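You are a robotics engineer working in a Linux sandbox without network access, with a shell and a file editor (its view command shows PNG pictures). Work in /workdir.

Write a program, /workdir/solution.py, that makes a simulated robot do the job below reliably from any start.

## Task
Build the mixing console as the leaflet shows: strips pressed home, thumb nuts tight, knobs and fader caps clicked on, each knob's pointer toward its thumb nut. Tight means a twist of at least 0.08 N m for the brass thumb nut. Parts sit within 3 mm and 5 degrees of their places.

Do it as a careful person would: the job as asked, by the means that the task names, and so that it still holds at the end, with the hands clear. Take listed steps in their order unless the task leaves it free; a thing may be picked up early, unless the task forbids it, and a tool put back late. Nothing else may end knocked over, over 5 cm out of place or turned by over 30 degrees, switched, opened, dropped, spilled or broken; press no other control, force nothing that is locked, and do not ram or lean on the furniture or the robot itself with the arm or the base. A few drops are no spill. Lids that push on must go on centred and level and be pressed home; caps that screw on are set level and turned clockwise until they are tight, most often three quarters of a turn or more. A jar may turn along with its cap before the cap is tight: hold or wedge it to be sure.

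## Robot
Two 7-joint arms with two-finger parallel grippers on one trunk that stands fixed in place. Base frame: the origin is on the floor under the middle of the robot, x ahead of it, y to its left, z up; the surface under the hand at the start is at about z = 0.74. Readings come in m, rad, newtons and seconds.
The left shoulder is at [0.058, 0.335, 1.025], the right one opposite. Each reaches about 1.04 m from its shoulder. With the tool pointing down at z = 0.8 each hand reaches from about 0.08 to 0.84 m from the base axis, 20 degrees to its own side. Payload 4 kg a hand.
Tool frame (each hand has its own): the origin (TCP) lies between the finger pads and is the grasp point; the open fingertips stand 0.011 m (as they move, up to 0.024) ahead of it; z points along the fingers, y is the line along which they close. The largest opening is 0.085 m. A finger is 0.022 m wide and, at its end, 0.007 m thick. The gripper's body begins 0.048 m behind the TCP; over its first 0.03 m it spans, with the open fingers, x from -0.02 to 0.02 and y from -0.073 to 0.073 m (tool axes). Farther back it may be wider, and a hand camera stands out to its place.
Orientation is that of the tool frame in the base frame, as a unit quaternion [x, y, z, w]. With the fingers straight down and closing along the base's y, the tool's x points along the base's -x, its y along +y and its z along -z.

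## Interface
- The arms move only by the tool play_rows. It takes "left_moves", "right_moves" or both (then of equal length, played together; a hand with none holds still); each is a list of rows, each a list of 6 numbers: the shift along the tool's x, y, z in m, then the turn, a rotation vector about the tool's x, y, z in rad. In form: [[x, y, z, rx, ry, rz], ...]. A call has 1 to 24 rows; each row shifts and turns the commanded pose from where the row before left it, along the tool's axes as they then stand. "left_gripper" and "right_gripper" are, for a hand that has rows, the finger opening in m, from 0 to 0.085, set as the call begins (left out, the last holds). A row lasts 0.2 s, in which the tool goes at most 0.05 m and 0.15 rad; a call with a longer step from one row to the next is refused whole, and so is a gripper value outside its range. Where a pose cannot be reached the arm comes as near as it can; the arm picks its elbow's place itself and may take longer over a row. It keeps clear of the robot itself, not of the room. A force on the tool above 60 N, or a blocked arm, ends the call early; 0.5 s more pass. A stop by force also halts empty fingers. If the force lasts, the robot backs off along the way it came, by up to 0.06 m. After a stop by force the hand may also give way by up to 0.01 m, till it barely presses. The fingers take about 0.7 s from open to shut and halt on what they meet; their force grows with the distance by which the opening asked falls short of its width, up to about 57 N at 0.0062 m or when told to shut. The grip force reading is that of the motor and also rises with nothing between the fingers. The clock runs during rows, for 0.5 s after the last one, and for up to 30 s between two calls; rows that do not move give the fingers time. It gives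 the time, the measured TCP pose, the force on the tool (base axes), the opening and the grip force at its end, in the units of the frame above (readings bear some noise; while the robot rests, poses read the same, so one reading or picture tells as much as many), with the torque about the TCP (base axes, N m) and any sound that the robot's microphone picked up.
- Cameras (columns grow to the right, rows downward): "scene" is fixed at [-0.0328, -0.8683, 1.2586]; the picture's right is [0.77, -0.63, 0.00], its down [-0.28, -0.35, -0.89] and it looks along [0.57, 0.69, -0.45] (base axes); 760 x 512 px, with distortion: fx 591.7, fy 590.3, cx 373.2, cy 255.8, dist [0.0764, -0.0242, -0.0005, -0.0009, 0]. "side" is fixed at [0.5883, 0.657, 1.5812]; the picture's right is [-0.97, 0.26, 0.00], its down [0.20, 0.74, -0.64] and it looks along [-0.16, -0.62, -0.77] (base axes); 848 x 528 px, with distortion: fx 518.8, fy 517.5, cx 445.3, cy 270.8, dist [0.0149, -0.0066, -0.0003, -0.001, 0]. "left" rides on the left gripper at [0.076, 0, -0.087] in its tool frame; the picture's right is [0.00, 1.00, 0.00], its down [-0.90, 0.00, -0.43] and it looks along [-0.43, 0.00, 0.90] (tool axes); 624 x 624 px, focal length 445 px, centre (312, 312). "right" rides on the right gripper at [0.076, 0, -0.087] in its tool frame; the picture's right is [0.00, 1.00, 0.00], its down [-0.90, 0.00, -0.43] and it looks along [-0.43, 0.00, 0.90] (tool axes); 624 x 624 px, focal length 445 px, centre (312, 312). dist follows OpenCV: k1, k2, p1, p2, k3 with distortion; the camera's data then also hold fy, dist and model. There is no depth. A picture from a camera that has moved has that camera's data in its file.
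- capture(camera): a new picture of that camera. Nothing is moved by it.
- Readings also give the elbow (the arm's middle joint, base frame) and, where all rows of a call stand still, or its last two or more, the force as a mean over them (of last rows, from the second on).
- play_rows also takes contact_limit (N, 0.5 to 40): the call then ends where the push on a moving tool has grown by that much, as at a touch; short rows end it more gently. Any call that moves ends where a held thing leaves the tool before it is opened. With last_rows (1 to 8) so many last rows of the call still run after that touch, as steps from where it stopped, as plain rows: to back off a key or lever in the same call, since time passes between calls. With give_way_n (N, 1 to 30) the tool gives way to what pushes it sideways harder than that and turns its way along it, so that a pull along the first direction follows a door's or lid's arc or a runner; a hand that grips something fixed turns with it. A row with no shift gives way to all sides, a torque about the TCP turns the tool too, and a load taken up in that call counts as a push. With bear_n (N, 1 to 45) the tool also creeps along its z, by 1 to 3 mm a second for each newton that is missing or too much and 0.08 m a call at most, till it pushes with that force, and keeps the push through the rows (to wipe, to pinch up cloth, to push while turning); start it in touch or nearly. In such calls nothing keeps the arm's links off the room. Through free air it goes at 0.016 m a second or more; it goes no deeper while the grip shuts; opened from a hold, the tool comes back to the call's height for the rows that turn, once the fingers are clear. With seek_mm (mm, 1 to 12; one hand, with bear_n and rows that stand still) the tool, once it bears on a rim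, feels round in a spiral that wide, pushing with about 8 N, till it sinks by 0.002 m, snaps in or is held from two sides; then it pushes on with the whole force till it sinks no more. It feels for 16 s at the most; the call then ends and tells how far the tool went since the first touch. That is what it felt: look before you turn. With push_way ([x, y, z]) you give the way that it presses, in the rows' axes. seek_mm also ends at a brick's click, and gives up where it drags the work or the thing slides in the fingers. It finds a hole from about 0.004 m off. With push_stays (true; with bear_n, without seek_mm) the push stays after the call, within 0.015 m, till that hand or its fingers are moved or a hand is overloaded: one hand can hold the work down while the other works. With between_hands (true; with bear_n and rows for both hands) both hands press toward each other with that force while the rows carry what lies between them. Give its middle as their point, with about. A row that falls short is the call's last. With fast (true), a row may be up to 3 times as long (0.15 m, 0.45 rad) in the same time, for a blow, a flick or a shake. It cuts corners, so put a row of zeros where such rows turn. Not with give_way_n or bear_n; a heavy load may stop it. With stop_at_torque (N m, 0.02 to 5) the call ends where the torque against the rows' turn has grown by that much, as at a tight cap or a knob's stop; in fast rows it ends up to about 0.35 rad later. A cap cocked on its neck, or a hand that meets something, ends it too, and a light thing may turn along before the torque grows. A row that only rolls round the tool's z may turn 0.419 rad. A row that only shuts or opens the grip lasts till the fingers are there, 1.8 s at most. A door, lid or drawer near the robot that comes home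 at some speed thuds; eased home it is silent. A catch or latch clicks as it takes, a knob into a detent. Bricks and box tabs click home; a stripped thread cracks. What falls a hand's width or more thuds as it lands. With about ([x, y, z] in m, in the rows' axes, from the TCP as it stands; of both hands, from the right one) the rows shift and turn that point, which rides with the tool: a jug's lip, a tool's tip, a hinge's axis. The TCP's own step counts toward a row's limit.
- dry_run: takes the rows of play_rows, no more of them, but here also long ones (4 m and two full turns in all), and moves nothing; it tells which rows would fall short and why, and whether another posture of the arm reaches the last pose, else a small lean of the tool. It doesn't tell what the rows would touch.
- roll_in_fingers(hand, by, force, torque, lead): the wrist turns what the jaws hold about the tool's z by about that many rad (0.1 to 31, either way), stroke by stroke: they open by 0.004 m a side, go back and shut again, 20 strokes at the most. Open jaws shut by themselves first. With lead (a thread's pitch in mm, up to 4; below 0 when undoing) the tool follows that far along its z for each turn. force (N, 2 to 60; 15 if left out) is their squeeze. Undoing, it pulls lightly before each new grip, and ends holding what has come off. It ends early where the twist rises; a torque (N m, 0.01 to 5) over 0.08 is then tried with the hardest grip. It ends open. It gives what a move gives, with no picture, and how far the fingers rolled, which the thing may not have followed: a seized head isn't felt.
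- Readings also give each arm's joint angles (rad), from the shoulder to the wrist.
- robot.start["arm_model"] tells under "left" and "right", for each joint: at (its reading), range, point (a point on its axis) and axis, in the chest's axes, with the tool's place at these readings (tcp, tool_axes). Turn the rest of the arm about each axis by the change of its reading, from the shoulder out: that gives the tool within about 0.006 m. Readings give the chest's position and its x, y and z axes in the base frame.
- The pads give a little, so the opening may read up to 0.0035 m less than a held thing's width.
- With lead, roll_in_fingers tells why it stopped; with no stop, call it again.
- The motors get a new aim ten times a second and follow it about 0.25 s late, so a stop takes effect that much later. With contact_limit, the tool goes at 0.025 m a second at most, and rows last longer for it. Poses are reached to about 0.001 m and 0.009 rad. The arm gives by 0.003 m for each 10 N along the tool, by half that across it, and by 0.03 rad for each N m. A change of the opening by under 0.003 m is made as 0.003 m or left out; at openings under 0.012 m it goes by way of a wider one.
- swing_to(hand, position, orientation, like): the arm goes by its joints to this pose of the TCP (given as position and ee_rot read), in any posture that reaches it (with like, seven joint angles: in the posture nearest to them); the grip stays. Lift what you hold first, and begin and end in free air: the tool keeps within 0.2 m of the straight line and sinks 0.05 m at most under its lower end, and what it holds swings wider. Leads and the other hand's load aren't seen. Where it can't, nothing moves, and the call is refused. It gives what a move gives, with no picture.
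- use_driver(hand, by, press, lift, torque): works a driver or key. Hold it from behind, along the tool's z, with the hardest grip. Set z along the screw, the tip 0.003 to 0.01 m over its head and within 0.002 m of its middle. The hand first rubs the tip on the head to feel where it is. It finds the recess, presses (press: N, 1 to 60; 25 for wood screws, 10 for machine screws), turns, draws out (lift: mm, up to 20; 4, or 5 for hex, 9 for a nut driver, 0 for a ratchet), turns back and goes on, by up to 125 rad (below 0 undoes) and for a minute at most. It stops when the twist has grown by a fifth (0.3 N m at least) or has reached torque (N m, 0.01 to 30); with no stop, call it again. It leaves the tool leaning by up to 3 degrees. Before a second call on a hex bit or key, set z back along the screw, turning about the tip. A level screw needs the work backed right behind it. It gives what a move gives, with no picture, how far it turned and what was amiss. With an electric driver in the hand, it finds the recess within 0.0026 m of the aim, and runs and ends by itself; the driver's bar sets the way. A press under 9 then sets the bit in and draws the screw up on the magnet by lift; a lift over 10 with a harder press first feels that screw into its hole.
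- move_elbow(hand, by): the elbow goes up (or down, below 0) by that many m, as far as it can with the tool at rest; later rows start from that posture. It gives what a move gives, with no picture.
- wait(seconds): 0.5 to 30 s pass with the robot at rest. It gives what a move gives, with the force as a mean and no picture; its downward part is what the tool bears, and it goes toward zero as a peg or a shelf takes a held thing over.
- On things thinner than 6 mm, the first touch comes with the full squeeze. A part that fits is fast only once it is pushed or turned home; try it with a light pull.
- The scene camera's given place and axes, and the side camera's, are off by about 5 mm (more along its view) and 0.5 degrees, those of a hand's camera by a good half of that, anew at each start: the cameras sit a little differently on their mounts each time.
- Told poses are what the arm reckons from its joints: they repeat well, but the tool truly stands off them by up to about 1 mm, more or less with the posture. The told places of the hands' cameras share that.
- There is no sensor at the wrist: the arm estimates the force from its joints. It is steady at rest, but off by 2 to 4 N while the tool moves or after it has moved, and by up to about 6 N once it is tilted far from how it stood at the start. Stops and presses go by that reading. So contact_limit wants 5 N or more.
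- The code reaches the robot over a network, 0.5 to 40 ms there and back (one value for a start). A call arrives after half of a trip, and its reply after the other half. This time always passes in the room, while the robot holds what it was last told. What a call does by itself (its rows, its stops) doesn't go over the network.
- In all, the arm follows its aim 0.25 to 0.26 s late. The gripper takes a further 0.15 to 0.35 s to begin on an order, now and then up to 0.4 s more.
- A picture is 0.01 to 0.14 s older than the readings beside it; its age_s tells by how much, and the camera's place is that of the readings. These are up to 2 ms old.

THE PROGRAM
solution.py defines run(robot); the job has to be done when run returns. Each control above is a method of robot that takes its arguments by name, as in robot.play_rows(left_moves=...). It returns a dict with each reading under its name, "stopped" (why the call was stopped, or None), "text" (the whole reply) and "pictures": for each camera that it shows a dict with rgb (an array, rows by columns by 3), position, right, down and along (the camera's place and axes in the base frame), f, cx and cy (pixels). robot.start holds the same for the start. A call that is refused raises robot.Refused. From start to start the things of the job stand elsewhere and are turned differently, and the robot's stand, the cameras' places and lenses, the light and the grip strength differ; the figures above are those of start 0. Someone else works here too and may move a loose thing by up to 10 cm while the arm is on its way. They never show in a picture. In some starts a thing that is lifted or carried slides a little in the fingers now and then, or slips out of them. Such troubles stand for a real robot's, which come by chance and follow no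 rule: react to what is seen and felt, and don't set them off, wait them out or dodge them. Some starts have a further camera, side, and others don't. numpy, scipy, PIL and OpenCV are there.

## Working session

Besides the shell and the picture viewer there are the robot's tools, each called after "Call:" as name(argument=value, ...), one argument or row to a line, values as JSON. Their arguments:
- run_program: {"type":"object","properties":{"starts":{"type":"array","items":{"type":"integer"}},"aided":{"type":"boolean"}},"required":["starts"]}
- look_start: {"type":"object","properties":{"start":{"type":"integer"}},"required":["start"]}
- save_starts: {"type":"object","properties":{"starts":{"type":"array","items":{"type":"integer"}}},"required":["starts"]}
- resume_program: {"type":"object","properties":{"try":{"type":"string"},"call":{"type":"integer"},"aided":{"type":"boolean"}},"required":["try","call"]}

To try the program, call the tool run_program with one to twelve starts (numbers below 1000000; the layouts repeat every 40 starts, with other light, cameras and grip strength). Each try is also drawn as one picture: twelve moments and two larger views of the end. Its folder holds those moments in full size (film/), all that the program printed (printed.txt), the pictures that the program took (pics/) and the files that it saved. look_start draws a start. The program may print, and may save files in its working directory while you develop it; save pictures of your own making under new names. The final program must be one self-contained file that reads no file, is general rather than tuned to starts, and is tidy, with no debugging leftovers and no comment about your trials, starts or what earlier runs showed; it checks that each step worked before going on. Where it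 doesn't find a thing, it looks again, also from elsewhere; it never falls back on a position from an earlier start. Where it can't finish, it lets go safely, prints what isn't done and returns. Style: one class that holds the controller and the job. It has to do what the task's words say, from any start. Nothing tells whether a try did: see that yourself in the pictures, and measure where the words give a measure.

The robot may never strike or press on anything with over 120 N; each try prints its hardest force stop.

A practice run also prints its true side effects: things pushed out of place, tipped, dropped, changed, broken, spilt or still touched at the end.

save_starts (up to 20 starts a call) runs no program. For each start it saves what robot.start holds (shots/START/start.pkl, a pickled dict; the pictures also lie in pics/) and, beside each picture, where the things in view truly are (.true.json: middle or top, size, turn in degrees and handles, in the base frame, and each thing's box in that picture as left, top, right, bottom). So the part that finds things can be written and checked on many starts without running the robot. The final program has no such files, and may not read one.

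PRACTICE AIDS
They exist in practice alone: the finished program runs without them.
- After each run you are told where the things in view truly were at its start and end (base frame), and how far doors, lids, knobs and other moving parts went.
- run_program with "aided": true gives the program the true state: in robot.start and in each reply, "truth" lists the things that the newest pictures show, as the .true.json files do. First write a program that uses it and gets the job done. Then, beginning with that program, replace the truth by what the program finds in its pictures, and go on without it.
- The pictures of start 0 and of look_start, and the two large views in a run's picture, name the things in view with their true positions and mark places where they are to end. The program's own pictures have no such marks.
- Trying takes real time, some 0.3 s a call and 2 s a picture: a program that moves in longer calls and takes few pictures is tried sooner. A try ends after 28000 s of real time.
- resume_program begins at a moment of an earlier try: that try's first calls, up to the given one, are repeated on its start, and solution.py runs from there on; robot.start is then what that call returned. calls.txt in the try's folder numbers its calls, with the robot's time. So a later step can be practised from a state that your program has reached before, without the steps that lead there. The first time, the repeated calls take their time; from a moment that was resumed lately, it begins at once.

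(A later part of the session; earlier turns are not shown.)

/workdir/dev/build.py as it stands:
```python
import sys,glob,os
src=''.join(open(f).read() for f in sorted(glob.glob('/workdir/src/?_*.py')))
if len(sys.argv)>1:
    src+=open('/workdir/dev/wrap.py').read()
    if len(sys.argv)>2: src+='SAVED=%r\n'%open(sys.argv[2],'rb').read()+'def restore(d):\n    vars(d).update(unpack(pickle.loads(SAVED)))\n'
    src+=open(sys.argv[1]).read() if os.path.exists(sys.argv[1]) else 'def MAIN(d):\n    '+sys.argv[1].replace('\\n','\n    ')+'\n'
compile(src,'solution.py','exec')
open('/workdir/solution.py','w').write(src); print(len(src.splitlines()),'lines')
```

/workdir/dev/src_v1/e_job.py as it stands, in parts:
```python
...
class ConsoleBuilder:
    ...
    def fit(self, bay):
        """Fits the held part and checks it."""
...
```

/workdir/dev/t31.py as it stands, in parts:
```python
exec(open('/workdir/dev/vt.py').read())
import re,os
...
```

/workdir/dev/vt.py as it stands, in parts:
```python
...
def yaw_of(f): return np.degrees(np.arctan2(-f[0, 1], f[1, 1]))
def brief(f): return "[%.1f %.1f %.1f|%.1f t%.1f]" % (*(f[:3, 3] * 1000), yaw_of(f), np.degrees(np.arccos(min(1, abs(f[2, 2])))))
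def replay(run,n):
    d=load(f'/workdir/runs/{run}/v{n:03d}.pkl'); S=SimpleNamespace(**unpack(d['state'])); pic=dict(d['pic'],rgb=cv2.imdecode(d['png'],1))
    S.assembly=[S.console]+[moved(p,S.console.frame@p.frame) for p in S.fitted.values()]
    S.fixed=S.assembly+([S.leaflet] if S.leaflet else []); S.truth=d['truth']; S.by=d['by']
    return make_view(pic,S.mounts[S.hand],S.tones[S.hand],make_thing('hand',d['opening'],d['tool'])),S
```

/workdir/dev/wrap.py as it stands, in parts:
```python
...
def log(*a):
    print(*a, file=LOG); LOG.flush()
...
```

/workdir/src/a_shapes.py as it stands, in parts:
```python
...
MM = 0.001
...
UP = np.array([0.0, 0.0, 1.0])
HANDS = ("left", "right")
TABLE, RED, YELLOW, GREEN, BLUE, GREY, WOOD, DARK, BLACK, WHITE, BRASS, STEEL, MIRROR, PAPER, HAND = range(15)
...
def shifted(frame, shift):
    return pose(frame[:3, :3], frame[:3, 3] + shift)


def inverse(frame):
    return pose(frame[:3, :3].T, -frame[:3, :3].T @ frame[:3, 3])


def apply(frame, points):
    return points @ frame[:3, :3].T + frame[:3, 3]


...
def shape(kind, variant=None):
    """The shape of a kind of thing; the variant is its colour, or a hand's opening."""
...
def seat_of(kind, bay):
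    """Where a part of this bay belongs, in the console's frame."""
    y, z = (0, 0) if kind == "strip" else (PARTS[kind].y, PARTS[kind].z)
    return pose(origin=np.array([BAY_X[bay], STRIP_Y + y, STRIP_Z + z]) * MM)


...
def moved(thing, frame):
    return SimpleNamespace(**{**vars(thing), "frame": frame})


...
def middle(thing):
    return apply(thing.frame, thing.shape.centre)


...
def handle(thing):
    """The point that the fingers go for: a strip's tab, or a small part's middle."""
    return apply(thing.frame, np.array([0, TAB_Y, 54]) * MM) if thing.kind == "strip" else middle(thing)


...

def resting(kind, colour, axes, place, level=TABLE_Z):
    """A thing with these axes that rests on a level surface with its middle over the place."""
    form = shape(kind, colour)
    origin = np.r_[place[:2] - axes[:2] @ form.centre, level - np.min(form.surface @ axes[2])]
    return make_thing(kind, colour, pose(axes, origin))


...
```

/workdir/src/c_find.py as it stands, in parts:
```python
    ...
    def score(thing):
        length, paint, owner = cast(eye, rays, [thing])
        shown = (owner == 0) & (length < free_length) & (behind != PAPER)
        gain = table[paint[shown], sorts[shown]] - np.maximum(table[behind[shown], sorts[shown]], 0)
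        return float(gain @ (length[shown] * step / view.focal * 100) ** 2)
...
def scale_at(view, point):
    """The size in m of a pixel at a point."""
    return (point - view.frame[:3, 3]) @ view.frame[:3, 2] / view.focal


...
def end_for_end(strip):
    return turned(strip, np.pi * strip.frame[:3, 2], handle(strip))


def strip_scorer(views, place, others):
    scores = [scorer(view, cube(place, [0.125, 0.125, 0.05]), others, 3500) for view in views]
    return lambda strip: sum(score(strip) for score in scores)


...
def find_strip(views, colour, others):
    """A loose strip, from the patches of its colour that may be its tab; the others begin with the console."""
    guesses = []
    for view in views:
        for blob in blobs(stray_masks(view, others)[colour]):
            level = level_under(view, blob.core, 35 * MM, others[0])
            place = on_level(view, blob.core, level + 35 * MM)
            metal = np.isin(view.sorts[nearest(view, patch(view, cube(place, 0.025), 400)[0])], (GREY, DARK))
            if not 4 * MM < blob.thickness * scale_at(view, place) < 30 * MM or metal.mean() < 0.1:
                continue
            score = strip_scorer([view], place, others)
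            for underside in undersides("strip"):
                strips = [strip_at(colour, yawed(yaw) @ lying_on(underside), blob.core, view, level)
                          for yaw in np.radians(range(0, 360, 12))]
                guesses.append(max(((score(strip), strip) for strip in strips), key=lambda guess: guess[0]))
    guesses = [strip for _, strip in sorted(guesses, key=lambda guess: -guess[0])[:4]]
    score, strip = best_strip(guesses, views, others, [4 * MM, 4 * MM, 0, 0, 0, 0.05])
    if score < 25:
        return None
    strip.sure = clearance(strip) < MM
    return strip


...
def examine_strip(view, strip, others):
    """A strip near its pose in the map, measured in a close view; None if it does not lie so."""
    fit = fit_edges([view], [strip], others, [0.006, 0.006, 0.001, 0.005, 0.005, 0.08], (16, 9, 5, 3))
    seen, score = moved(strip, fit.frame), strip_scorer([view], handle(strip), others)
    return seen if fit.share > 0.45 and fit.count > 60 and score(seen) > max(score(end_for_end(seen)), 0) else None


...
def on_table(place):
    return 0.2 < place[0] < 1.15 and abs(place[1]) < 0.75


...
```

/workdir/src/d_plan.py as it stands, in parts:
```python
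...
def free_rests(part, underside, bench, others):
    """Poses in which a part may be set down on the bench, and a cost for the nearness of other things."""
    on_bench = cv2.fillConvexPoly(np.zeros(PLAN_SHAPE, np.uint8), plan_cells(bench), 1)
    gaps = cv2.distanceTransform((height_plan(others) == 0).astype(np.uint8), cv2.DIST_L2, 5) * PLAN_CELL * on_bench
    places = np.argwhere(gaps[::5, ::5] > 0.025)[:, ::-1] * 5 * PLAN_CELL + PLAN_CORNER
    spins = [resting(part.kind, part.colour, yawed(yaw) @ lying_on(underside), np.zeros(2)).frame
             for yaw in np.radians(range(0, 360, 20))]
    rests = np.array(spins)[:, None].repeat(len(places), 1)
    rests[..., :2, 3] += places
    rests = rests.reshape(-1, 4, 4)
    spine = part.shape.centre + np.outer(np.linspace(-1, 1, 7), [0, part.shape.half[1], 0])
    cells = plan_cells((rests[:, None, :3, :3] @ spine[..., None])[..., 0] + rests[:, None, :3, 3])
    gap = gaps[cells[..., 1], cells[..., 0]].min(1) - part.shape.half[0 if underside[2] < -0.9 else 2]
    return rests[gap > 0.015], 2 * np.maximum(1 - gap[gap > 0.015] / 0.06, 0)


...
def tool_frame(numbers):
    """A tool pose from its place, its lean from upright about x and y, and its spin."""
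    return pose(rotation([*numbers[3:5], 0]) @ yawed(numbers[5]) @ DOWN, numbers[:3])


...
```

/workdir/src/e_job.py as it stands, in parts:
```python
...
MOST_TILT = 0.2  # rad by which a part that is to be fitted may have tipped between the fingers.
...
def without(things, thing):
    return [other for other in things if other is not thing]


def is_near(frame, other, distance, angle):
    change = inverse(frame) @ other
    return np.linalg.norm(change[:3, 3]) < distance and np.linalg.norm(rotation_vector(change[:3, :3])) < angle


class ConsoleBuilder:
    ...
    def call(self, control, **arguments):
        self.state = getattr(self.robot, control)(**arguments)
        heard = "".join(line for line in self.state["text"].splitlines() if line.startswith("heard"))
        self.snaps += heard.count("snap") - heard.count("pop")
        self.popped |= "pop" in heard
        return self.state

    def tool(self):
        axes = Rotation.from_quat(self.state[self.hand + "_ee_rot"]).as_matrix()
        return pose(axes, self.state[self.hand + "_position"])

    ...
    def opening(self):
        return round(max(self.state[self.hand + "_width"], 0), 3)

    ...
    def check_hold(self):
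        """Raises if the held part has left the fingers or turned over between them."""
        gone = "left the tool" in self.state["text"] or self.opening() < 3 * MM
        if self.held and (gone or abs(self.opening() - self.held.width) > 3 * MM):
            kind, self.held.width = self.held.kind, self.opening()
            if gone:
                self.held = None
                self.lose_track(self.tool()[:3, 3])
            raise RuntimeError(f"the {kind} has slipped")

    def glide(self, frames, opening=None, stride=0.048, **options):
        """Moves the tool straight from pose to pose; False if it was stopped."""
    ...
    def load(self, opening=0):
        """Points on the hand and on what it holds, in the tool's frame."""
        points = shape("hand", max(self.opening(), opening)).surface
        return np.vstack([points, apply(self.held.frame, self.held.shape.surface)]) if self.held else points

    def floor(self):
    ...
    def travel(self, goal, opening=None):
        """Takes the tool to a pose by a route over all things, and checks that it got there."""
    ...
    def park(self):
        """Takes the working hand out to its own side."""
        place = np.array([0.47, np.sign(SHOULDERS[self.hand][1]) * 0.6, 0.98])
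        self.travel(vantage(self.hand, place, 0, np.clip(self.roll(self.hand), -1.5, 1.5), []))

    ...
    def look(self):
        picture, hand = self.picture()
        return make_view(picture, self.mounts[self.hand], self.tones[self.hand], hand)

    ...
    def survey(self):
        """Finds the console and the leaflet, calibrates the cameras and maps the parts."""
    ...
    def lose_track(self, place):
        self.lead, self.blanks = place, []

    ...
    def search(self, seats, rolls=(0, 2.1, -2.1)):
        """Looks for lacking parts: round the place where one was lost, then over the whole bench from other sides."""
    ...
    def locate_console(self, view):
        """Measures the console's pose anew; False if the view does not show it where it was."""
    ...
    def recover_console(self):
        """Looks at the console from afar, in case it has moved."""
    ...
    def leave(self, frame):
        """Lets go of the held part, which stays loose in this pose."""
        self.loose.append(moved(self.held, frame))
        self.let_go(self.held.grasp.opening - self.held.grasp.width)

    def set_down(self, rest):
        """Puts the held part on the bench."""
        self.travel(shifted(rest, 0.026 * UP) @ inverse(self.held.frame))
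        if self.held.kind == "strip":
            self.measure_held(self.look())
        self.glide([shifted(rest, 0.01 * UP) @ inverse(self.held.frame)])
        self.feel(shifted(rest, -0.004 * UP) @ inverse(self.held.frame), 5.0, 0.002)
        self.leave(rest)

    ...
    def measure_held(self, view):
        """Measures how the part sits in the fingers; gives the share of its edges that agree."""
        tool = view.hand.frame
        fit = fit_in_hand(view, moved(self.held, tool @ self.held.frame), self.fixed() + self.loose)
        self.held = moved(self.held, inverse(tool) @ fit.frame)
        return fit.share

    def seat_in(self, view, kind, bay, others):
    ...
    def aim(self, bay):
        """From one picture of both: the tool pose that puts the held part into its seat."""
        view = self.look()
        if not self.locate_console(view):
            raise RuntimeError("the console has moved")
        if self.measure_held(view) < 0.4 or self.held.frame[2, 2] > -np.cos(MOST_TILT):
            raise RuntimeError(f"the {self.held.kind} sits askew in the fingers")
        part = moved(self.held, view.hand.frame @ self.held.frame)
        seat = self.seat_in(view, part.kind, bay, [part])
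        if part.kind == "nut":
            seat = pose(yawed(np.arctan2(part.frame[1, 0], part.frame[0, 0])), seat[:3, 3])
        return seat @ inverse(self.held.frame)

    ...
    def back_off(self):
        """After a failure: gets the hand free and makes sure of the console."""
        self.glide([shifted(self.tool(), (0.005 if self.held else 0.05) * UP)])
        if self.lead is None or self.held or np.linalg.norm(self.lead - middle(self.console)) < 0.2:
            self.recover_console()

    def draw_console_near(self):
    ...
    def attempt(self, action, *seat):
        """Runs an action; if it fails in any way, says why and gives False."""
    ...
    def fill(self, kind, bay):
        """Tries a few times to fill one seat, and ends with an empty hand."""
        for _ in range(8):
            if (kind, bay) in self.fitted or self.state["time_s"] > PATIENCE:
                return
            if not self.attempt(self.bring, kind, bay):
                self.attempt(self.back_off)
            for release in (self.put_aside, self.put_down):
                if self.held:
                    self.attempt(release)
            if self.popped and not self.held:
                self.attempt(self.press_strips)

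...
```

Call:
run_program(
  starts=[5312,5396],
  aided=true,
)

```text
start 5312: the program ran to its end; ended at 281 s after 185 calls; force stops 0; side effects: none; picture: runs/037_start5312/film.png
truly, at the start (base frame, m): console frame middle [0.464, 0.086, 0.772], turned 1.0 degrees; red channel strip middle [0.479, -0.176, 0.76], turned 118.0 degrees; yellow channel strip middle [0.635, 0.299, 0.772], turned -80.0 degrees; green channel strip middle [0.655, 0.109, 0.76], turned -180.0 degrees; blue channel strip middle [0.587, -0.068, 0.772], turned -92.0 degrees; brass thumb nut middle [0.349, -0.212, 0.747], turned 179.0 degrees; brass thumb nut middle [0.417, -0.283, 0.747], turned 101.0 degrees; brass thumb nut middle [0.667, 0.38, 0.747], turned 115.0 degrees; brass thumb nut middle [0.441, 0.499, 0.747], turned 10.0 degrees; large red knob middle [0.748, 0.37, 0.749], turned 135.0 degrees; large yellow knob middle [0.383, -0.073, 0.749], turned 118.0 degrees; large green knob middle [0.616, -0.255, 0.749], turned -176.0 degrees; large blue knob middle [0.715, 0.109, 0.749], turned -115.0 degrees; small red knob middle [0.721, 0.201, 0.749], turned 63.0 degrees; small yellow knob middle [0.736, -0.376, 0.749], turned -156.0 degrees; small green knob middle [0.641, -0.307, 0.749], turned 74.0 degrees
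truly, at the end (base frame, m): console frame middle [0.464, 0.086, 0.772], turned 1.0 degrees; red channel strip middle [0.374, 0.092, 0.783], turned 1.0 degrees; yellow channel strip middle [0.416, 0.093, 0.783], turned 1.0 degrees; green channel strip middle [0.458, 0.094, 0.783], turned 1.0 degrees; blue channel strip middle [0.5, 0.095, 0.783], turned 1.0 degrees; brass thumb nut middle [0.349, -0.212, 0.747], turned 179.0 degrees; brass thumb nut middle [0.417, -0.283, 0.747], turned 101.0 degrees; brass thumb nut middle [0.667, 0.38, 0.747], turned 115.0 degrees; brass thumb nut middle [0.441, 0.499, 0.747], turned 10.0 degrees; large red knob middle [0.748, 0.37, 0.749], turned 135.0 degrees; large yellow knob middle [0.383, -0.073, 0.749], turned 118.0 degrees; large green knob middle [0.616, -0.255, 0.749], turned -176.0 degrees; large blue knob middle [0.715, 0.109, 0.749], turned -115.0 degrees; small red knob middle [0.721, 0.201, 0.749], turned 63.0 degrees; small yellow knob middle [0.736, -0.376, 0.749], turned -156.0 degrees; small green knob middle [0.641, -0.307, 0.749], turned 74.0 degrees
survey 20 t 51.3 real 82
red strip: the strip has slipped
[('strip', 1), ('strip', 2), ('strip', 3), ('strip', 4)]
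t 280.9 real 289 calls 185

start 5396: the program ran to its end; ended at 292 s after 190 calls; force stops 0; side effects: none; picture: runs/037_start5396/film.png
truly, at the start (base frame, m): console frame middle [0.594, 0.104, 0.772], turned -87.0 degrees; red channel strip middle [0.459, -0.297, 0.76], turned 82.0 degrees; yellow channel strip middle [0.599, 0.287, 0.772], turned -93.0 degrees; green channel strip middle [0.525, 0.396, 0.772], turned -67.0 degrees; blue channel strip middle [0.57, -0.096, 0.772], turned -110.0 degrees; brass thumb nut middle [0.76, -0.005, 0.747], turned 92.0 degrees; brass thumb nut middle [0.605, -0.349, 0.747], turned -154.0 degrees; brass thumb nut middle [0.391, 0.242, 0.747], turned -143.0 degrees; brass thumb nut middle [0.544, 0.49, 0.747], turned 13.0 degrees; large red knob middle [0.608, 0.589, 0.749], turned 151.0 degrees; large yellow knob middle [0.451, -0.204, 0.749], turned 11.0 degrees; large green knob middle [0.681, -0.297, 0.749], turned -167.0 degrees; large blue knob middle [0.74, 0.307, 0.749], turned -69.0 degrees; small red knob middle [0.57, 0.589, 0.749], turned 3.0 degrees; small yellow knob middle [0.703, -0.344, 0.749], turned 158.0 degrees; small green knob middle [0.806, -0.293, 0.749], turned -122.0 degrees
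truly, at the end (base frame, m): console frame middle [0.594, 0.104, 0.772], turned -87.0 degrees; red channel strip middle [0.598, 0.195, 0.783], turned -87.0 degrees; yellow channel strip middle [0.6, 0.153, 0.783], turned -87.0 degrees; green channel strip middle [0.602, 0.111, 0.783], turned -87.0 degrees; blue channel strip middle [0.604, 0.069, 0.783], turned -87.0 degrees; brass thumb nut middle [0.76, -0.005, 0.747], turned 92.0 degrees; brass thumb nut middle [0.605, -0.349, 0.747], turned -154.0 degrees; brass thumb nut middle [0.391, 0.242, 0.747], turned -143.0 degrees; brass thumb nut middle [0.544, 0.49, 0.747], turned 13.0 degrees; large red knob middle [0.608, 0.589, 0.749], turned 151.0 degrees; large yellow knob middle [0.451, -0.204, 0.749], turned 11.0 degrees; large green knob middle [0.681, -0.297, 0.749], turned -167.0 degrees; large blue knob middle [0.74, 0.307, 0.749], turned -69.0 degrees; small red knob middle [0.57, 0.589, 0.749], turned 3.0 degrees; small yellow knob middle [0.703, -0.344, 0.749], turned 158.0 degrees; small green knob middle [0.806, -0.293, 0.749], turned -122.0 degrees
survey 21 t 55.4 real 85
yellow strip: the strip sits askew in the fingers
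yellow strip: the strip has slipped
[('strip', 1), ('strip', 2), ('strip', 3), ('strip', 4)]
t 292.0 real 309 calls 190
```

```bash
cd /workdir && awk '/== bring strip yellow/{c++} c==1' runs/037_start5396/log.txt | cut -c1-175 | grep -v "fit console" | head -48; python3 - <<'EOF'
import glob
for run in ('036_start5312','036_start5396'):
    caps=[l.split()[:2] for l in open(f'/workdir/runs/{run}/calls.txt') if 'capture' in l]
    fs=sorted(int(f.split('/')[-1].split('_')[0]) for f in glob.glob(f'/workdir/runs/{run}/pics/*.png'))
    fs=[f for f in fs if f>0]
    print(run,len(caps),len(fs),[(f,c[0],c[1]) for f,c in zip(fs,caps) if 86<=f<=128])
EOF
```

```text
== bring strip yellow call 69 real 151
 pick strip [600.1 287.5 740.0|-92.4 t0.0] left tool [577.1 288.5 811.3|177.6 t0.0] rest None
   c70 t148 l n5  [577.6 288.2 881.6|177.5 t0.3] w21.3 [ 0.4 -0.3  0.1] q0.3,0.7,0.4 r0.16/-0.05 
   c71 PIC v020 examine
      fit strip [ 0.4 -0.1  0.5 -0.6  0.1 -4.9] 354 0.99
  examine [600.5 287.5 740.5|-92.7 t0.0]
   c72 t150 l n2  [577.1 288.9 857.6|177.5 t0.1] w21.3 [ 0.3 -0.7  1.3] q0.3,0.7,0.3 r0.18/-0.04 
   c73 t151 l n1  [578.1 288.1 833.4|177.5 t0.1] w21.3 [-0.6 -0.3  0.9] q0.3,0.7,0.3 r0.19/-0.04 
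   c74 t151 l n1  [577.7 288.2 833.2|177.0 t0.1] w21.3 [ 0.3 -0.4  0.9] q0.3,0.7,0.3 r0.20/-0.04 
   c75 t152 l n1  [577.0 289.2 833.3|177.0 t0.1] w21.3 [ 0.6 -0.8  0.9] q0.3,0.7,0.3 r0.20/-0.03 
   c76 t154 l n6 L [577.9 288.7 811.7|177.5 t0.1] w21.3 [-0.7  0.6  2.3] q0.3,0.8,0.3 r0.20/-0.04 
   c77 t155 l n1  [577.9 288.6 811.3|177.5 t0.2] w6.1 [-0.5 -0.2  1.7] q0.3,0.8,0.3 r0.20/-0.04 
   c78 t157 l n3 L [577.9 288.3 832.1|177.5 t0.4] w6.1 [-0.1 -0.2 -0.2] q0.3,0.7,0.4 r0.20/-0.05 
   c79 t159 l n8  [578.6 151.5 894.3|-176.9 t0.2] w6.1 [ 1.3 -0.4  0.4] q0.5,0.7,0.4 r-0.18/-0.39 
   c80 t160 l n5 L [578.3 150.7 890.4|-176.9 t0.2] w6.1 [ 0.3 -0.1  0.8] q0.5,0.7,0.4 r-0.18/-0.39 ['stopped in row 2 (left hand): the force on the tool changed by as much as 
   c81 PIC v021 aim
      fit strip [ -0.8   1.8   0.6   1.1 -14.3   8.5] 31 0.15
      fit strip [ -1.2   1.8  -0.1   0.4 -38.7   6.9] 37 0.17
      fit strip [ 1.7  1.9  0.7 -1.2 -8.8  9.2] 32 0.13
      fit strip [  2.5   1.6   1.    1.1 -42.5   5.6] 36 0.19
      fit strip [ -0.6   2.   -0.    1.7 -12.1   7.4] 34 0.14
!!  RuntimeError('the strip sits askew in the fingers')
!! attempt bring RuntimeError('the strip sits askew in the fingers')
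   c82 t162 l n1  [579.6 152.0 895.4|-176.9 t0.4] w6.1 [-0.3  0.1 -1.6] q0.5,0.7,0.4 r-0.18/-0.39 
   c83 t166 l n19  [594.1 104.2 1051.5|-83.1 t0.3] w6.1 [-0.9  0.4 -0.5] q0.7,0.7,0.8 r-1.82/-2.10 
   c84 PIC v022 look_at
   c85 t172 l n24  [449.6 79.1 885.1|135.2 t0.4] w6.1 [0.3 0.  0.8] q0.7,0.5,0.1 r0.30/0.21 
   c86 t175 l n8  [403.0 70.8 836.9|90.4 t1.1] w6.1 [0.1 0.7 0.1] q0.6,0.6,-0.1 r0.89/0.94 
   c87 PIC v023 set_down
      fit strip [ -1.8   1.1  -0.6   0.7 -41.   -0.5] 8 0.04
      fit strip [-1.8  0.5 -0.4  0.7 -0.  -0.8] 9 0.04
      fit strip [-0.1  1.6 -0.1  1.  -0.4 -2. ] 4 0.02
      fit strip [1.9 0.9 0.4 0.7 3.1 0.3] 10 0.05
      fit strip [-1.9  0.7 -0.6  1.6 -5.3 -3.3] 5 0.02
   c88 t176 l n1  [402.9 72.2 819.8|90.5 t3.0] w6.1 [-1.4  0.3 -0.5] q0.5,0.6,-0.1 r0.92/1.00 
   c89 t178 l n8 L [403.0 72.7 811.6|90.4 t3.0] w6.1 [-1.8  0.8  0.7] q0.5,0.6,-0.1 r0.92/1.00 ['stopped in row 6 (left hand): the force on the tool changed by as much as was 
   c90 t179 l n1  [403.1 72.7 811.6|90.4 t3.0] w20.1 [-0.9  1.1  0.3] q0.5,0.6,-0.1 r0.92/1.00 
   c91 t180 l n1  [402.9 75.3 856.8|90.5 t3.2] w20.1 [ 0.2 -0.8 -0.6] q0.5,0.5,-0.1 r0.93/1.00 
036_start5312 110 110 [(96, '79', '146.8'), (100, '82', '156.1'), (111, '92', '169.4'), (114, '95', '173.0'), (117, '97', '177.3'), (119, '99', '181.6'), (123, '102', '188.0'), (125, '104', '193.1'), (128, '106', '198.4')]
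036_start5396 314 314 [(86, '70', '144.3'), (88, '72', '146.4'), (101, '83', '162.1'), (103, '85', '165.7'), (105, '87', '170.0'), (108, '89', '174.3'), (110, '91', '183.2'), (113, '93', '187.0'), (115, '95', '191.3'), (117, '97', '195.6'), (120, '99', '206.4'), (122, '101', '211.4'), (124, '103', '215.6'), (127, '105', '219.9')]
```

```bash
cd /workdir && sed -n 82,92p runs/036_start5312/calls.txt | tr '\n' ';'; python3 - <<'EOF'
import pickle,cv2,numpy as np
ims=[cv2.imdecode(pickle.load(open(f'/workdir/runs/037_start5396/v{n:03d}.pkl','rb'))['png'],1)[:,:,::-1] for n in (21,23,24)]
ims+=[cv2.imread('/workdir/runs/036_start5312/pics/111_left.png')]
cv2.imwrite('/workdir/pics/a.png',cv2.resize(np.hstack(ims),None,fx=0.6,fy=0.6,interpolation=cv2.INTER_AREA))
for n in (20,21,23):
    d=pickle.load(open(f'/workdir/runs/037_start5396/v{n:03d}.pkl','rb'))
    print(n,[t for t in d['truth'] if 'yellow ch' in t['name']])
EOF
```

```text
82 156.1 s capture;83 157.6 s play_rows;84 159.1 s play_rows;85 159.8 s play_rows;86 160.5 s play_rows;87 162.2 s play_rows;88 163.3 s play_rows;89 164.6 s play_rows;90 167.9 s play_rows;91 169.4 s play_rows;92 169.4 s capture;20 [{'name': 'yellow channel strip', 'centre': [0.599, 0.287, 0.772], 'size': [0.041, 0.18, 0.065], 'yaw': -93.0, 'tilt': 0, 'foot_top_z': [0.74, 0.805]}]
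21 [{'name': 'yellow channel strip', 'centre': [0.551, 0.177, 0.845], 'size': [0.041, 0.18, 0.065], 'yaw': -128.0, 'tilt': 15, 'foot_top_z': [0.794, 0.896]}]
23 [{'name': 'yellow channel strip', 'centre': [0.428, 0.1, 0.793], 'size': [0.041, 0.18, 0.065], 'yaw': 143.0, 'tilt': 10, 'foot_top_z': [0.747, 0.839]}]
```

View /workdir/pics/a.png

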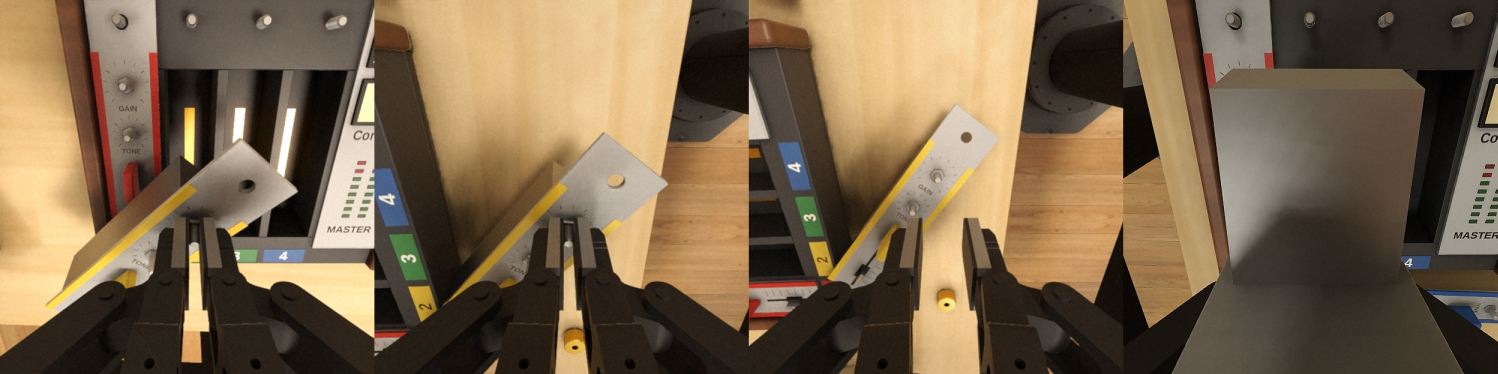

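```bash
cd /workdir && cat > dev/m_res.py <<'EOF'
def MAIN(d):
    global PATIENCE
    d.hand = "left"
    for h in HANDS:
        d.hand = h; d.glide([shifted(d.tool(), np.clip(1.0 - d.tool()[2, 3], 0, 0.15) * UP)], 0.085)
        d.call("swing_to", hand=h, position=[0.42, 0.18 if h == "left" else -0.18, 1.1], orientation=[0, 1, 0, 0], like=[-0.3, 0.3, -0.9, 1.45, 0.25, 1.5, 2.5]) if 0 else None
        d.travel(tool_frame([0.45, 0.2 if h == "left" else -0.2, 1.1, 0, 0, 0])) if 0 else d.park()
    d.hand = None
    d.search = lambda *a, **k: None
    d.survey(); del d.search
    for part in list(d.loose):
        if part.kind == "strip" and is_near(part.frame, d.console.frame @ seat_of("strip", part.colour), 0.02, 0.2):
            d.loose = without(d.loose, part); d.fitted["strip", part.colour] = moved(part, seat_of("strip", part.colour))
    print(sorted(d.fitted))
    PATIENCE = d.state["time_s"] + LIMIT
    d.fill("strip", YELLOW)
    print(sorted(d.fitted))
LIMIT = 100
EOF
python3 dev/build.py dev/m_res.py
```

```text
2133 lines
```

Call:
resume_program(
  try="036_start5396",
  call=83,
  aided=true,
)

```text
start 5396: the program ran to its end; ended at 483 s after 110 calls; force stops 0; side effects: none; picture: runs/038_start5396/film.png
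truly, at the start (base frame, m): console frame middle [0.594, 0.104, 0.772], turned -87.0 degrees; red channel strip middle [0.459, -0.297, 0.76], turned 82.0 degrees; yellow channel strip middle [0.599, 0.287, 0.772], turned -93.0 degrees; green channel strip middle [0.525, 0.396, 0.772], turned -67.0 degrees; blue channel strip middle [0.57, -0.096, 0.772], turned -110.0 degrees; brass thumb nut middle [0.76, -0.005, 0.747], turned 92.0 degrees; brass thumb nut middle [0.605, -0.349, 0.747], turned -154.0 degrees; brass thumb nut middle [0.391, 0.242, 0.747], turned -143.0 degrees; brass thumb nut middle [0.544, 0.49, 0.747], turned 13.0 degrees; large red knob middle [0.608, 0.589, 0.749], turned 151.0 degrees; large yellow knob middle [0.451, -0.204, 0.749], turned 11.0 degrees; large green knob middle [0.681, -0.297, 0.749], turned -167.0 degrees; large blue knob middle [0.74, 0.307, 0.749], turned -69.0 degrees; small red knob middle [0.57, 0.589, 0.749], turned 3.0 degrees; small yellow knob middle [0.703, -0.344, 0.749], turned 158.0 degrees; small green knob middle [0.806, -0.293, 0.749], turned -122.0 degrees
truly, at the end (base frame, m): console frame middle [0.594, 0.104, 0.772], turned -87.0 degrees; red channel strip middle [0.598, 0.195, 0.783], turned -87.0 degrees; yellow channel strip middle [0.598, 0.259, 0.771], turned -89.0 degrees; green channel strip middle [0.525, 0.396, 0.772], turned -67.0 degrees; blue channel strip middle [0.57, -0.096, 0.772], turned -110.0 degrees; brass thumb nut middle [0.76, -0.005, 0.747], turned 92.0 degrees; brass thumb nut middle [0.605, -0.349, 0.747], turned -154.0 degrees; brass thumb nut middle [0.391, 0.242, 0.747], turned -143.0 degrees; brass thumb nut middle [0.544, 0.49, 0.747], turned 13.0 degrees;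 large red knob middle [0.608, 0.589, 0.749], turned 151.0 degrees; large yellow knob middle [0.451, -0.204, 0.749], turned 11.0 degrees; large green knob middle [0.681, -0.297, 0.749], turned -167.0 degrees; large blue knob middle [0.74, 0.307, 0.749], turned -69.0 degrees; small red knob middle [0.57, 0.589, 0.749], turned 3.0 degrees; small yellow knob middle [0.703, -0.344, 0.749], turned 158.0 degrees; small green knob middle [0.806, -0.293, 0.749], turned -122.0 degrees
survey 19 t 218.1 real 188
[]
yellow strip: it could not be picked up
[]
t 483.2 real 410 calls 110
```

```bash
cd /workdir && awk '/^survey/{c++} c>=1' runs/038_start5396/log.txt | grep -v "^   c[0-9]* t" | cut -c1-190 | head -40; python3 - <<'EOF'
import pickle,glob
d=pickle.load(open(sorted(glob.glob('/workdir/runs/038_start5396/v*.pkl'))[-1],'rb'))
print([t for t in d['truth'] if 'yellow ch' in t['name']])
EOF
```

```text
survey [593.4 104.0 740.0|-87.3 t0.0] [796.0 168.0 740.0|-90.0 t25.2] 19 {'left': (array([-3.5, -1.1, -3.4]), array([-0.7,  0.5, -2.5])), 'right': (array([-1.9,  2.1, -3.3]), array([-1.5, -2
== bring strip yellow call 32 real 188
 pick strip [599.1 291.0 756.4|-88.1 t84.0] left tool [552.2 273.0 781.6|-178.1 t12.9] rest [591.0 297.1 756.4|120.0 t84.0]
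   c35 PIC v015 examine
      fit strip [ -5.6  -1.1   0.1   0.4   0.2 -14.9] 42 0.47
  take_in 1.7s - [('nut', None, '[391.8 242.8 740.0|-0.0 t0.0]', True, np.float64(0.3))] + [('strip', 1, '[632.2 166.2 809.6|-63.0 t84.0]', False, 0.0), ('nut', None, '[390.1 242.1 740.0|-0.
  examine None
 REPLAN
 INSPECT strip 2 [599.1 291.0 756.4|-88.1 t84.0] False 0.00
   c37 PIC v016 look_at
   c39 PIC v017 look_at
   c41 PIC v018 look_at
      fit strip [  0.1   0.4  -0.8 -15.8  22.6   5.5] 1004 0.93
 inspected [('strip', 2, '[598.9 284.8 751.3|-89.3 t52.8]')]
 pick strip [598.9 284.8 751.3|-89.3 t52.8] left tool [551.5 279.1 780.5|0.8 t37.2] rest [641.0 297.1 756.4|120.0 t84.0]
   c43 PIC v019 examine
      fit strip [ -0.4   1.4  -0.1  -0.6   0.1 -12.8] 39 0.71
  examine None
 REPLAN
 INSPECT strip 2 [598.9 284.8 751.3|-89.3 t52.8] False 0.00
   c45 PIC v020 look_at
   c47 PIC v021 look_at
   c49 PIC v022 look_at
      fit strip [ -0.8   0.5   1.3  22.5 -16.6   5.6] 1023 0.93
 inspected [('strip', 2, '[598.8 284.7 751.1|-89.2 t52.7]')]
 pick strip [598.8 284.7 751.1|-89.2 t52.7] left tool [623.9 280.0 780.1|-179.1 t37.3] rest [591.0 297.1 756.4|120.0 t84.0]
   c51 PIC v023 examine
      fit strip [-0.5  0.3 -0.  -0.1 -0.1 -7.9] 37 0.82
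  take_in 1.2s - [('strip', 1, '[632.2 166.2 809.6|-63.0 t84.0]', False, 0.0)] + []
  examine None
 REPLAN
 INSPECT strip 2 [598.8 284.7 751.1|-89.2 t52.7] False 0.00
   c53 PIC v024 look_at
   c55 PIC v025 look_at
   c57 PIC v026 look_at
      fit strip [ -0.7   0.3   0.9  28.5 -20.9  -5.3] 896 0.81
 inspected [('strip', 2, '[598.8 284.8 751.6|-89.1 t53.0]')]
 pick strip [598.8 284.8 751.6|-89.1 t53.0] left tool [551.4 279.0 780.6|-179.2 t37.0] rest [584.0 352.9 756.4|-60.0 t84.0]
   c59 PIC v027 examine
      fit strip [ 5.4  3.4 -0.3 -0.1 -0.2 22.8] 19 0.73
[{'name': 'yellow channel strip', 'centre': [0.598, 0.259, 0.771], 'size': [0.041, 0.18, 0.065], 'yaw': -89.0, 'tilt': 54, 'foot_top_z': [0.735, 0.806]}]
```

```bash
cd /workdir && python3 - <<'EOF'
p='src/c_find.py'; s=open(p).read()
old='''    return seen if fit.share > 0.45 and fit.count > 60 and score(seen) > max(score(end_for_end(seen)), 0) else None
'''
new='''    agrees = fit.count > 30 and fit.share > (0.45 if fit.count > 60 else 0.65)
    return seen if agrees and score(seen) > max(score(end_for_end(seen)), 0) else None
'''
assert old in s; s=s.replace(old,new); open(p,'w').write(s)
EOF
cat > /tmp/t.py <<'EOF'
exec(open('/workdir/dev/vt.py').read())
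for n in (15,19,23,27):
    view,S=replay('038_start5396',n)
    st=[p for p in S.loose if p.kind=='strip' and p.colour==YELLOW][0]; others=S.fixed+[p for p in S.loose if p is not st]
    sc=strip_scorer([view],handle(st),others)
    r=examine_strip(view,st,others)
    print(n,'%.1f %.1f'%(sc(st),sc(end_for_end(st))),r and brief(r.frame))
EOF
python3 /tmp/t.py; python3 dev/build.py dev/m_res.py
```

```text
15 67.1 52.1 None
19 55.2 45.5 [598.8 286.2 751.2|-90.0 t52.8]
23 79.9 69.1 [598.4 284.9 751.1|-89.7 t52.7]
27 79.5 62.9 None
2134 lines
```

Call:
resume_program(
  try="036_start5312",
  call=102,
  aided=true,
)

```text
start 5312: the program ran to its end; ended at 525 s after 156 calls; force stops 0; side effects: none; picture: runs/039_start5312/film.png
truly, at the start (base frame, m): console frame middle [0.464, 0.086, 0.772], turned 1.0 degrees; red channel strip middle [0.479, -0.176, 0.76], turned 118.0 degrees; yellow channel strip middle [0.635, 0.299, 0.772], turned -80.0 degrees; green channel strip middle [0.655, 0.109, 0.76], turned -180.0 degrees; blue channel strip middle [0.587, -0.068, 0.772], turned -92.0 degrees; brass thumb nut middle [0.349, -0.212, 0.747], turned 179.0 degrees; brass thumb nut middle [0.417, -0.283, 0.747], turned 101.0 degrees; brass thumb nut middle [0.667, 0.38, 0.747], turned 115.0 degrees; brass thumb nut middle [0.441, 0.499, 0.747], turned 10.0 degrees; large red knob middle [0.748, 0.37, 0.749], turned 135.0 degrees; large yellow knob middle [0.383, -0.073, 0.749], turned 118.0 degrees; large green knob middle [0.616, -0.255, 0.749], turned -176.0 degrees; large blue knob middle [0.715, 0.109, 0.749], turned -115.0 degrees; small red knob middle [0.721, 0.201, 0.749], turned 63.0 degrees; small yellow knob middle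 [0.736, -0.376, 0.749], turned -156.0 degrees; small green knob middle [0.641, -0.307, 0.749], turned 74.0 degrees
truly, at the end (base frame, m): console frame middle [0.465, 0.086, 0.772], turned 1.0 degrees; red channel strip middle [0.374, 0.093, 0.783], turned 2.0 degrees; yellow channel strip middle [0.538, 0.261, 0.779], turned 155.0 degrees; green channel strip middle [0.655, 0.109, 0.76], turned -180.0 degrees; blue channel strip middle [0.587, -0.068, 0.772], turned -92.0 degrees; brass thumb nut middle [0.349, -0.212, 0.747], turned 179.0 degrees; brass thumb nut middle [0.417, -0.283, 0.747], turned 101.0 degrees; brass thumb nut middle [0.667, 0.38, 0.747], turned 115.0 degrees; brass thumb nut middle [0.441, 0.499, 0.747], turned 10.0 degrees; large red knob middle [0.748, 0.37, 0.749], turned 135.0 degrees; large yellow knob middle [0.383, -0.073, 0.749], turned 118.0 degrees; large green knob middle [0.616, -0.255, 0.749], turned -176.0 degrees; large blue knob middle [0.715, 0.109, 0.749], turned -115.0 degrees; small red knob middle [0.721, 0.201, 0.749], turned 63.0 degrees; small yellow knob middle [0.736, -0.376, 0.749], turned -156.0 degrees; small green knob middle [0.641, -0.307, 0.749], turned 74.0 degrees
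survey 18 t 272.5 real 216
[]
drag False
yellow strip: the hands cannot get at it
[]
t 525.0 real 434 calls 156
```

```bash
cd /workdir && awk '/^survey/{c++} c>=1' runs/039_start5312/log.txt | grep -v "^   c[0-9]* \|take_in" | cut -c1-170 | tail -22; python3 - <<'EOF'
import pickle,glob,cv2,numpy as np
fs=sorted(glob.glob('/workdir/runs/039_start5312/v*.pkl'))
print(len(fs),[t for t in pickle.load(open(fs[-1],'rb'))['truth'] if 'yellow ch' in t['name']])
ims=[cv2.imdecode(pickle.load(open(f,'rb'))['png'],1)[:,:,::-1] for f in fs[-3:]]
cv2.imwrite('/workdir/pics/a.png',cv2.resize(np.hstack(ims),None,fx=0.7,fy=0.7,interpolation=cv2.INTER_AREA))
EOF
```

```text
survey [465.3 85.3 740.0|1.1 t0.0] [764.0 84.0 740.0|-90.0 t25.2] 18 {'left': (array([-2. , -1.1, -3.4]), array([-1.8,  4.2,  0.6])), 'right': (array([1.1, 1.2, 2.4]), ar
== bring strip yellow call 48 real 216
 pick strip [525.4 -813.8 756.4|-96.9 t84.0] right tool [495.7 -867.8 780.9|83.1 t0.0] rest [494.8 -213.9 756.4|-20.0 t84.0]
      fit strip [0. 0. 0. 0. 0. 0.] 0 0.00
  examine None
 REPLAN
 INSPECT strip 2 [525.4 -813.8 756.4|-96.9 t84.0] False 0.00
 inspected []
 pick strip [475.7 -1088.8 756.4|9.1 t84.0] right tool [488.5 -1052.0 787.2|-80.9 t25.7] rest [494.8 -213.9 756.4|-20.0 t84.0]
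      fit strip [-2.1  5.5 -0.3  0.   0.3  1.7] 19 0.12
  examine None
 REPLAN
 INSPECT strip 2 [475.7 -1088.8 756.4|9.1 t84.0] False 0.00
      fit strip [ -0.1   3.1  -1.4 122.2 -84.8  21.7] 81 0.06
 inspected []
 DRAG strip [446.2 -1581.7 740.0|96.7 t0.0]
 dragged False [446.2 -1581.7 740.0|96.7 t0.0]
!!  RuntimeError('the hands cannot get at it')
!! attempt bring RuntimeError('the hands cannot get at it')
70 [{'name': 'yellow channel strip', 'centre': [0.538, 0.261, 0.779], 'size': [0.041, 0.18, 0.065], 'yaw': 155.0, 'tilt': 160, 'foot_top_z': [0.719, 0.838]}]
```

View /workdir/pics/a.png

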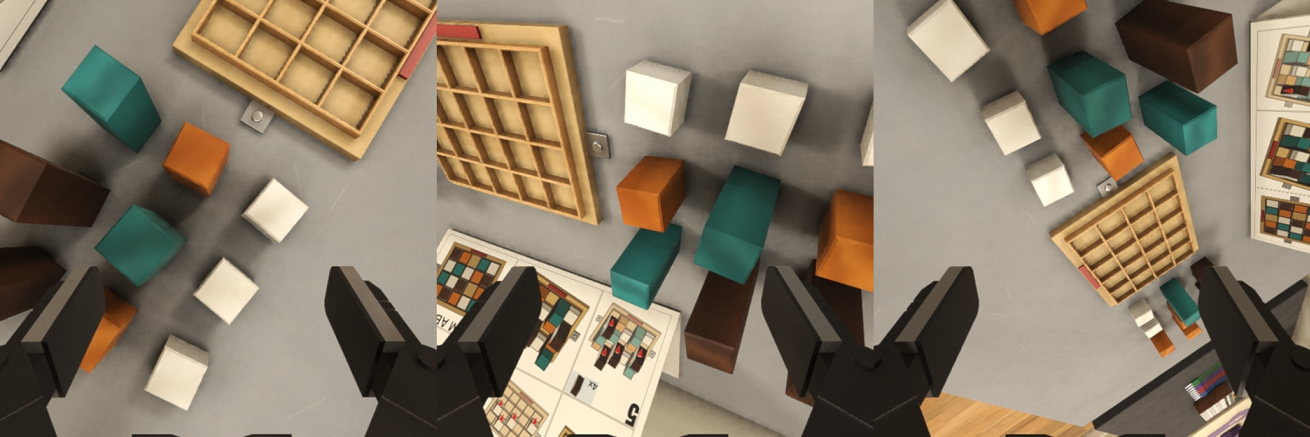

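```bash
cd /workdir && python3 - <<'EOF'
def sub(p,*pairs):
    s=open(p).read()
    for old,new in pairs:
        assert s.count(old)==1,(s.count(old),old)
        s=s.replace(old,new)
    open(p,'w').write(s)
sub('src/c_find.py',
('''            if not 4 * MM < blob.thickness * scale_at(view, place) < 30 * MM or metal.mean() < 0.1:
''','''            if not (4 * MM < blob.thickness * scale_at(view, place) < 30 * MM and metal.mean() > 0.1 and on_table(place)):
'''))
sub('src/a_shapes.py',
('''def resting(kind, colour''','''def sag(part):
    """How much lower than it should a held part may hang, as it is not sure how it sits in the fingers."""
    return 0 if part.sure else 0.7 * part.shape.half.max()


def resting(kind, colour'''))
sub('src/d_plan.py',
('''2 * np.maximum(1 - gap[gap > 0.015] / 0.06, 0)''','''2 * np.maximum(1 - gap[gap > 0.015] / (0.06 + sag(part)), 0)'''))
sub('src/e_job.py',
('''            kind, self.held.width = self.held.kind, self.opening()
''','''            kind, self.held.width, self.held.sure = self.held.kind, self.opening(), False
'''),
('''        return np.vstack([points, apply(self.held.frame, self.held.shape.surface)]) if self.held else points
''','''        if not self.held:
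            return points
        return np.vstack([points, apply(self.held.frame, self.held.shape.surface) + sag(self.held) * UP])
'''),
('''        self.loose.append(moved(self.held, frame))
''','''        self.loose.append(moved(self.held, frame))
        if not self.held.sure:
            self.lose_track(frame[:3, 3])
'''),
('''        self.travel(shifted(rest, 0.026 * UP) @ inverse(self.held.frame))
        if self.held.kind == "strip":
            self.measure_held(self.look())
        self.glide([shifted(rest, 0.01 * UP) @ inverse(self.held.frame)])
''','''        self.travel(shifted(rest, (0.026 + sag(self.held)) * UP) @ inverse(self.held.frame))
        if self.held.kind == "strip" and self.held.sure:
            self.measure_held(self.look())
        if self.held.sure:
            self.glide([shifted(rest, 0.01 * UP) @ inverse(self.held.frame)])
'''),
('''        """Measures how the part sits in the fingers; gives the share of its edges that agree."""
''','''        """Measures how the part sits in the fingers; if few of its edges agree, that is no longer sure."""
'''),
('''        self.held = moved(self.held, inverse(tool) @ fit.frame)
        return fit.share
''','''        self.held.sure = fit.share > 0.4
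        if self.held.sure:
            self.held = moved(self.held, inverse(tool) @ fit.frame)
'''),
('''        if not self.locate_console(view):
            raise RuntimeError("the console has moved")
        if self.measure_held(view) < 0.4 or self.held.frame[2, 2] > -np.cos(MOST_TILT):
            raise RuntimeError(f"the {self.held.kind} sits askew in the fingers")
''','''        located = self.locate_console(view)
        self.measure_held(view)
        if not self.held.sure or self.held.frame[2, 2] > -np.cos(MOST_TILT):
            raise RuntimeError(f"the {self.held.kind} sits askew in the fingers")
        if not located:
            raise RuntimeError("the console has moved")
'''),
('''        if self.lead is None or self.held or np.linalg.norm(self.lead - middle(self.console)) < 0.2:
            self.recover_console()
''','''        if self.held and not self.held.sure:
            self.empty_hand()
        self.recover_console()

    def empty_hand(self):
        for release in (self.put_aside, self.put_down):
            if self.held:
                self.attempt(release)
'''),
('''                self.attempt(self.back_off)
            for release in (self.put_aside, self.put_down):
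                if self.held:
                    self.attempt(release)
''','''                self.attempt(self.back_off)
                self.empty_hand()
'''))
EOF
grep -n "on_table" src/*.py | cut -c1-150; awk 'length>120{print FILENAME": "FNR}' src/*.py
cat > dev/m_askew.py <<'EOF'
def MAIN(d):
    restore(d)
    try: d.aim(YELLOW)
    except RuntimeError as e:
        print(e); d.attempt(d.back_off); d.empty_hand()
    d.fill("strip", YELLOW)
    print(sorted(d.fitted))
EOF
python3 - <<'EOF'
import pickle,re
pickle.dump(pickle.load(open('/workdir/runs/037_start5396/v021.pkl','rb'))['state'],open('/workdir/dev/s5396.pkl','wb'))
T=open('/workdir/runs/037_start5312/log.txt').read().split('== bring strip yellow')[1]
n=int(re.search(r'PIC v(\d+) aim',T).group(1)); d=pickle.load(open(f'/workdir/runs/037_start5312/v{n:03d}.pkl','rb'))
pickle.dump(d['state'],open('/workdir/dev/s5312.pkl','wb')); print(n,d['state']['hand'],d['tool'].round(2))
EOF
python3 dev/build.py dev/m_askew.py dev/s5312.pkl
```

```text
src/c_find.py:205:            if not (4 * MM < blob.thickness * scale_at(view, place) < 30 * MM and metal.mean() > 0.1 and on_table(place)):
src/c_find.py:358:                    and inside(view, blob.outline, 2).all() and hidden.mean() < 0.2 and on_table(blob.place)):
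src/c_find.py:363:def on_table(place):
src/c_find.py: 205
23 left [[-0.02  1.    0.    0.42]
 [ 1.    0.02 -0.    0.07]
 [-0.   -0.   -1.    0.87]
 [ 0.    0.    0.    1.  ]]
2143 lines
```

Call:
resume_program(
  try="036_start5312",
  call=91,
  aided=true,
)

```text
start 5312: the program ran to its end; ended at 256 s after 46 calls; force stops 0; side effects: none; picture: runs/040_start5312/film.png
truly, at the start (base frame, m): console frame middle [0.464, 0.086, 0.772], turned 1.0 degrees; red channel strip middle [0.479, -0.176, 0.76], turned 118.0 degrees; yellow channel strip middle [0.635, 0.299, 0.772], turned -80.0 degrees; green channel strip middle [0.655, 0.109, 0.76], turned -180.0 degrees; blue channel strip middle [0.587, -0.068, 0.772], turned -92.0 degrees; brass thumb nut middle [0.349, -0.212, 0.747], turned 179.0 degrees; brass thumb nut middle [0.417, -0.283, 0.747], turned 101.0 degrees; brass thumb nut middle [0.667, 0.38, 0.747], turned 115.0 degrees; brass thumb nut middle [0.441, 0.499, 0.747], turned 10.0 degrees; large red knob middle [0.748, 0.37, 0.749], turned 135.0 degrees; large yellow knob middle [0.383, -0.073, 0.749], turned 118.0 degrees; large green knob middle [0.616, -0.255, 0.749], turned -176.0 degrees; large blue knob middle [0.715, 0.109, 0.749], turned -115.0 degrees; small red knob middle [0.721, 0.201, 0.749], turned 63.0 degrees; small yellow knob middle [0.736, -0.376, 0.749], turned -156.0 degrees; small green knob middle [0.641, -0.307, 0.749], turned 74.0 degrees
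truly, at the end (base frame, m): console frame middle [0.464, 0.086, 0.772], turned 1.0 degrees; red channel strip middle [0.374, 0.092, 0.783], turned 2.0 degrees; yellow channel strip middle [0.416, 0.093, 0.783], turned 1.0 degrees; green channel strip middle [0.655, 0.109, 0.76], turned -180.0 degrees; blue channel strip middle [0.587, -0.068, 0.772], turned -92.0 degrees; brass thumb nut middle [0.349, -0.212, 0.747], turned 179.0 degrees; brass thumb nut middle [0.417, -0.283, 0.747], turned 101.0 degrees; brass thumb nut middle [0.667, 0.38, 0.747], turned 115.0 degrees; brass thumb nut middle [0.441, 0.499, 0.747], turned 10.0 degrees; large red knob middle [0.748, 0.37, 0.749], turned 135.0 degrees; large yellow knob middle [0.383, -0.073, 0.749], turned 118.0 degrees; large green knob middle [0.616, -0.255, 0.749], turned -176.0 degrees; large blue knob middle [0.715, 0.109, 0.749], turned -115.0 degrees; small red knob middle [0.721, 0.201, 0.749], turned 63.0 degrees; small yellow knob middle [0.736, -0.376, 0.749], turned -156.0 degrees; small green knob middle [0.641, -0.307, 0.749], turned 74.0 degrees
the strip sits askew in the fingers
the strip has slipped
[('strip', 1), ('strip', 2)]
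t 256.1 real 179 calls 140
```

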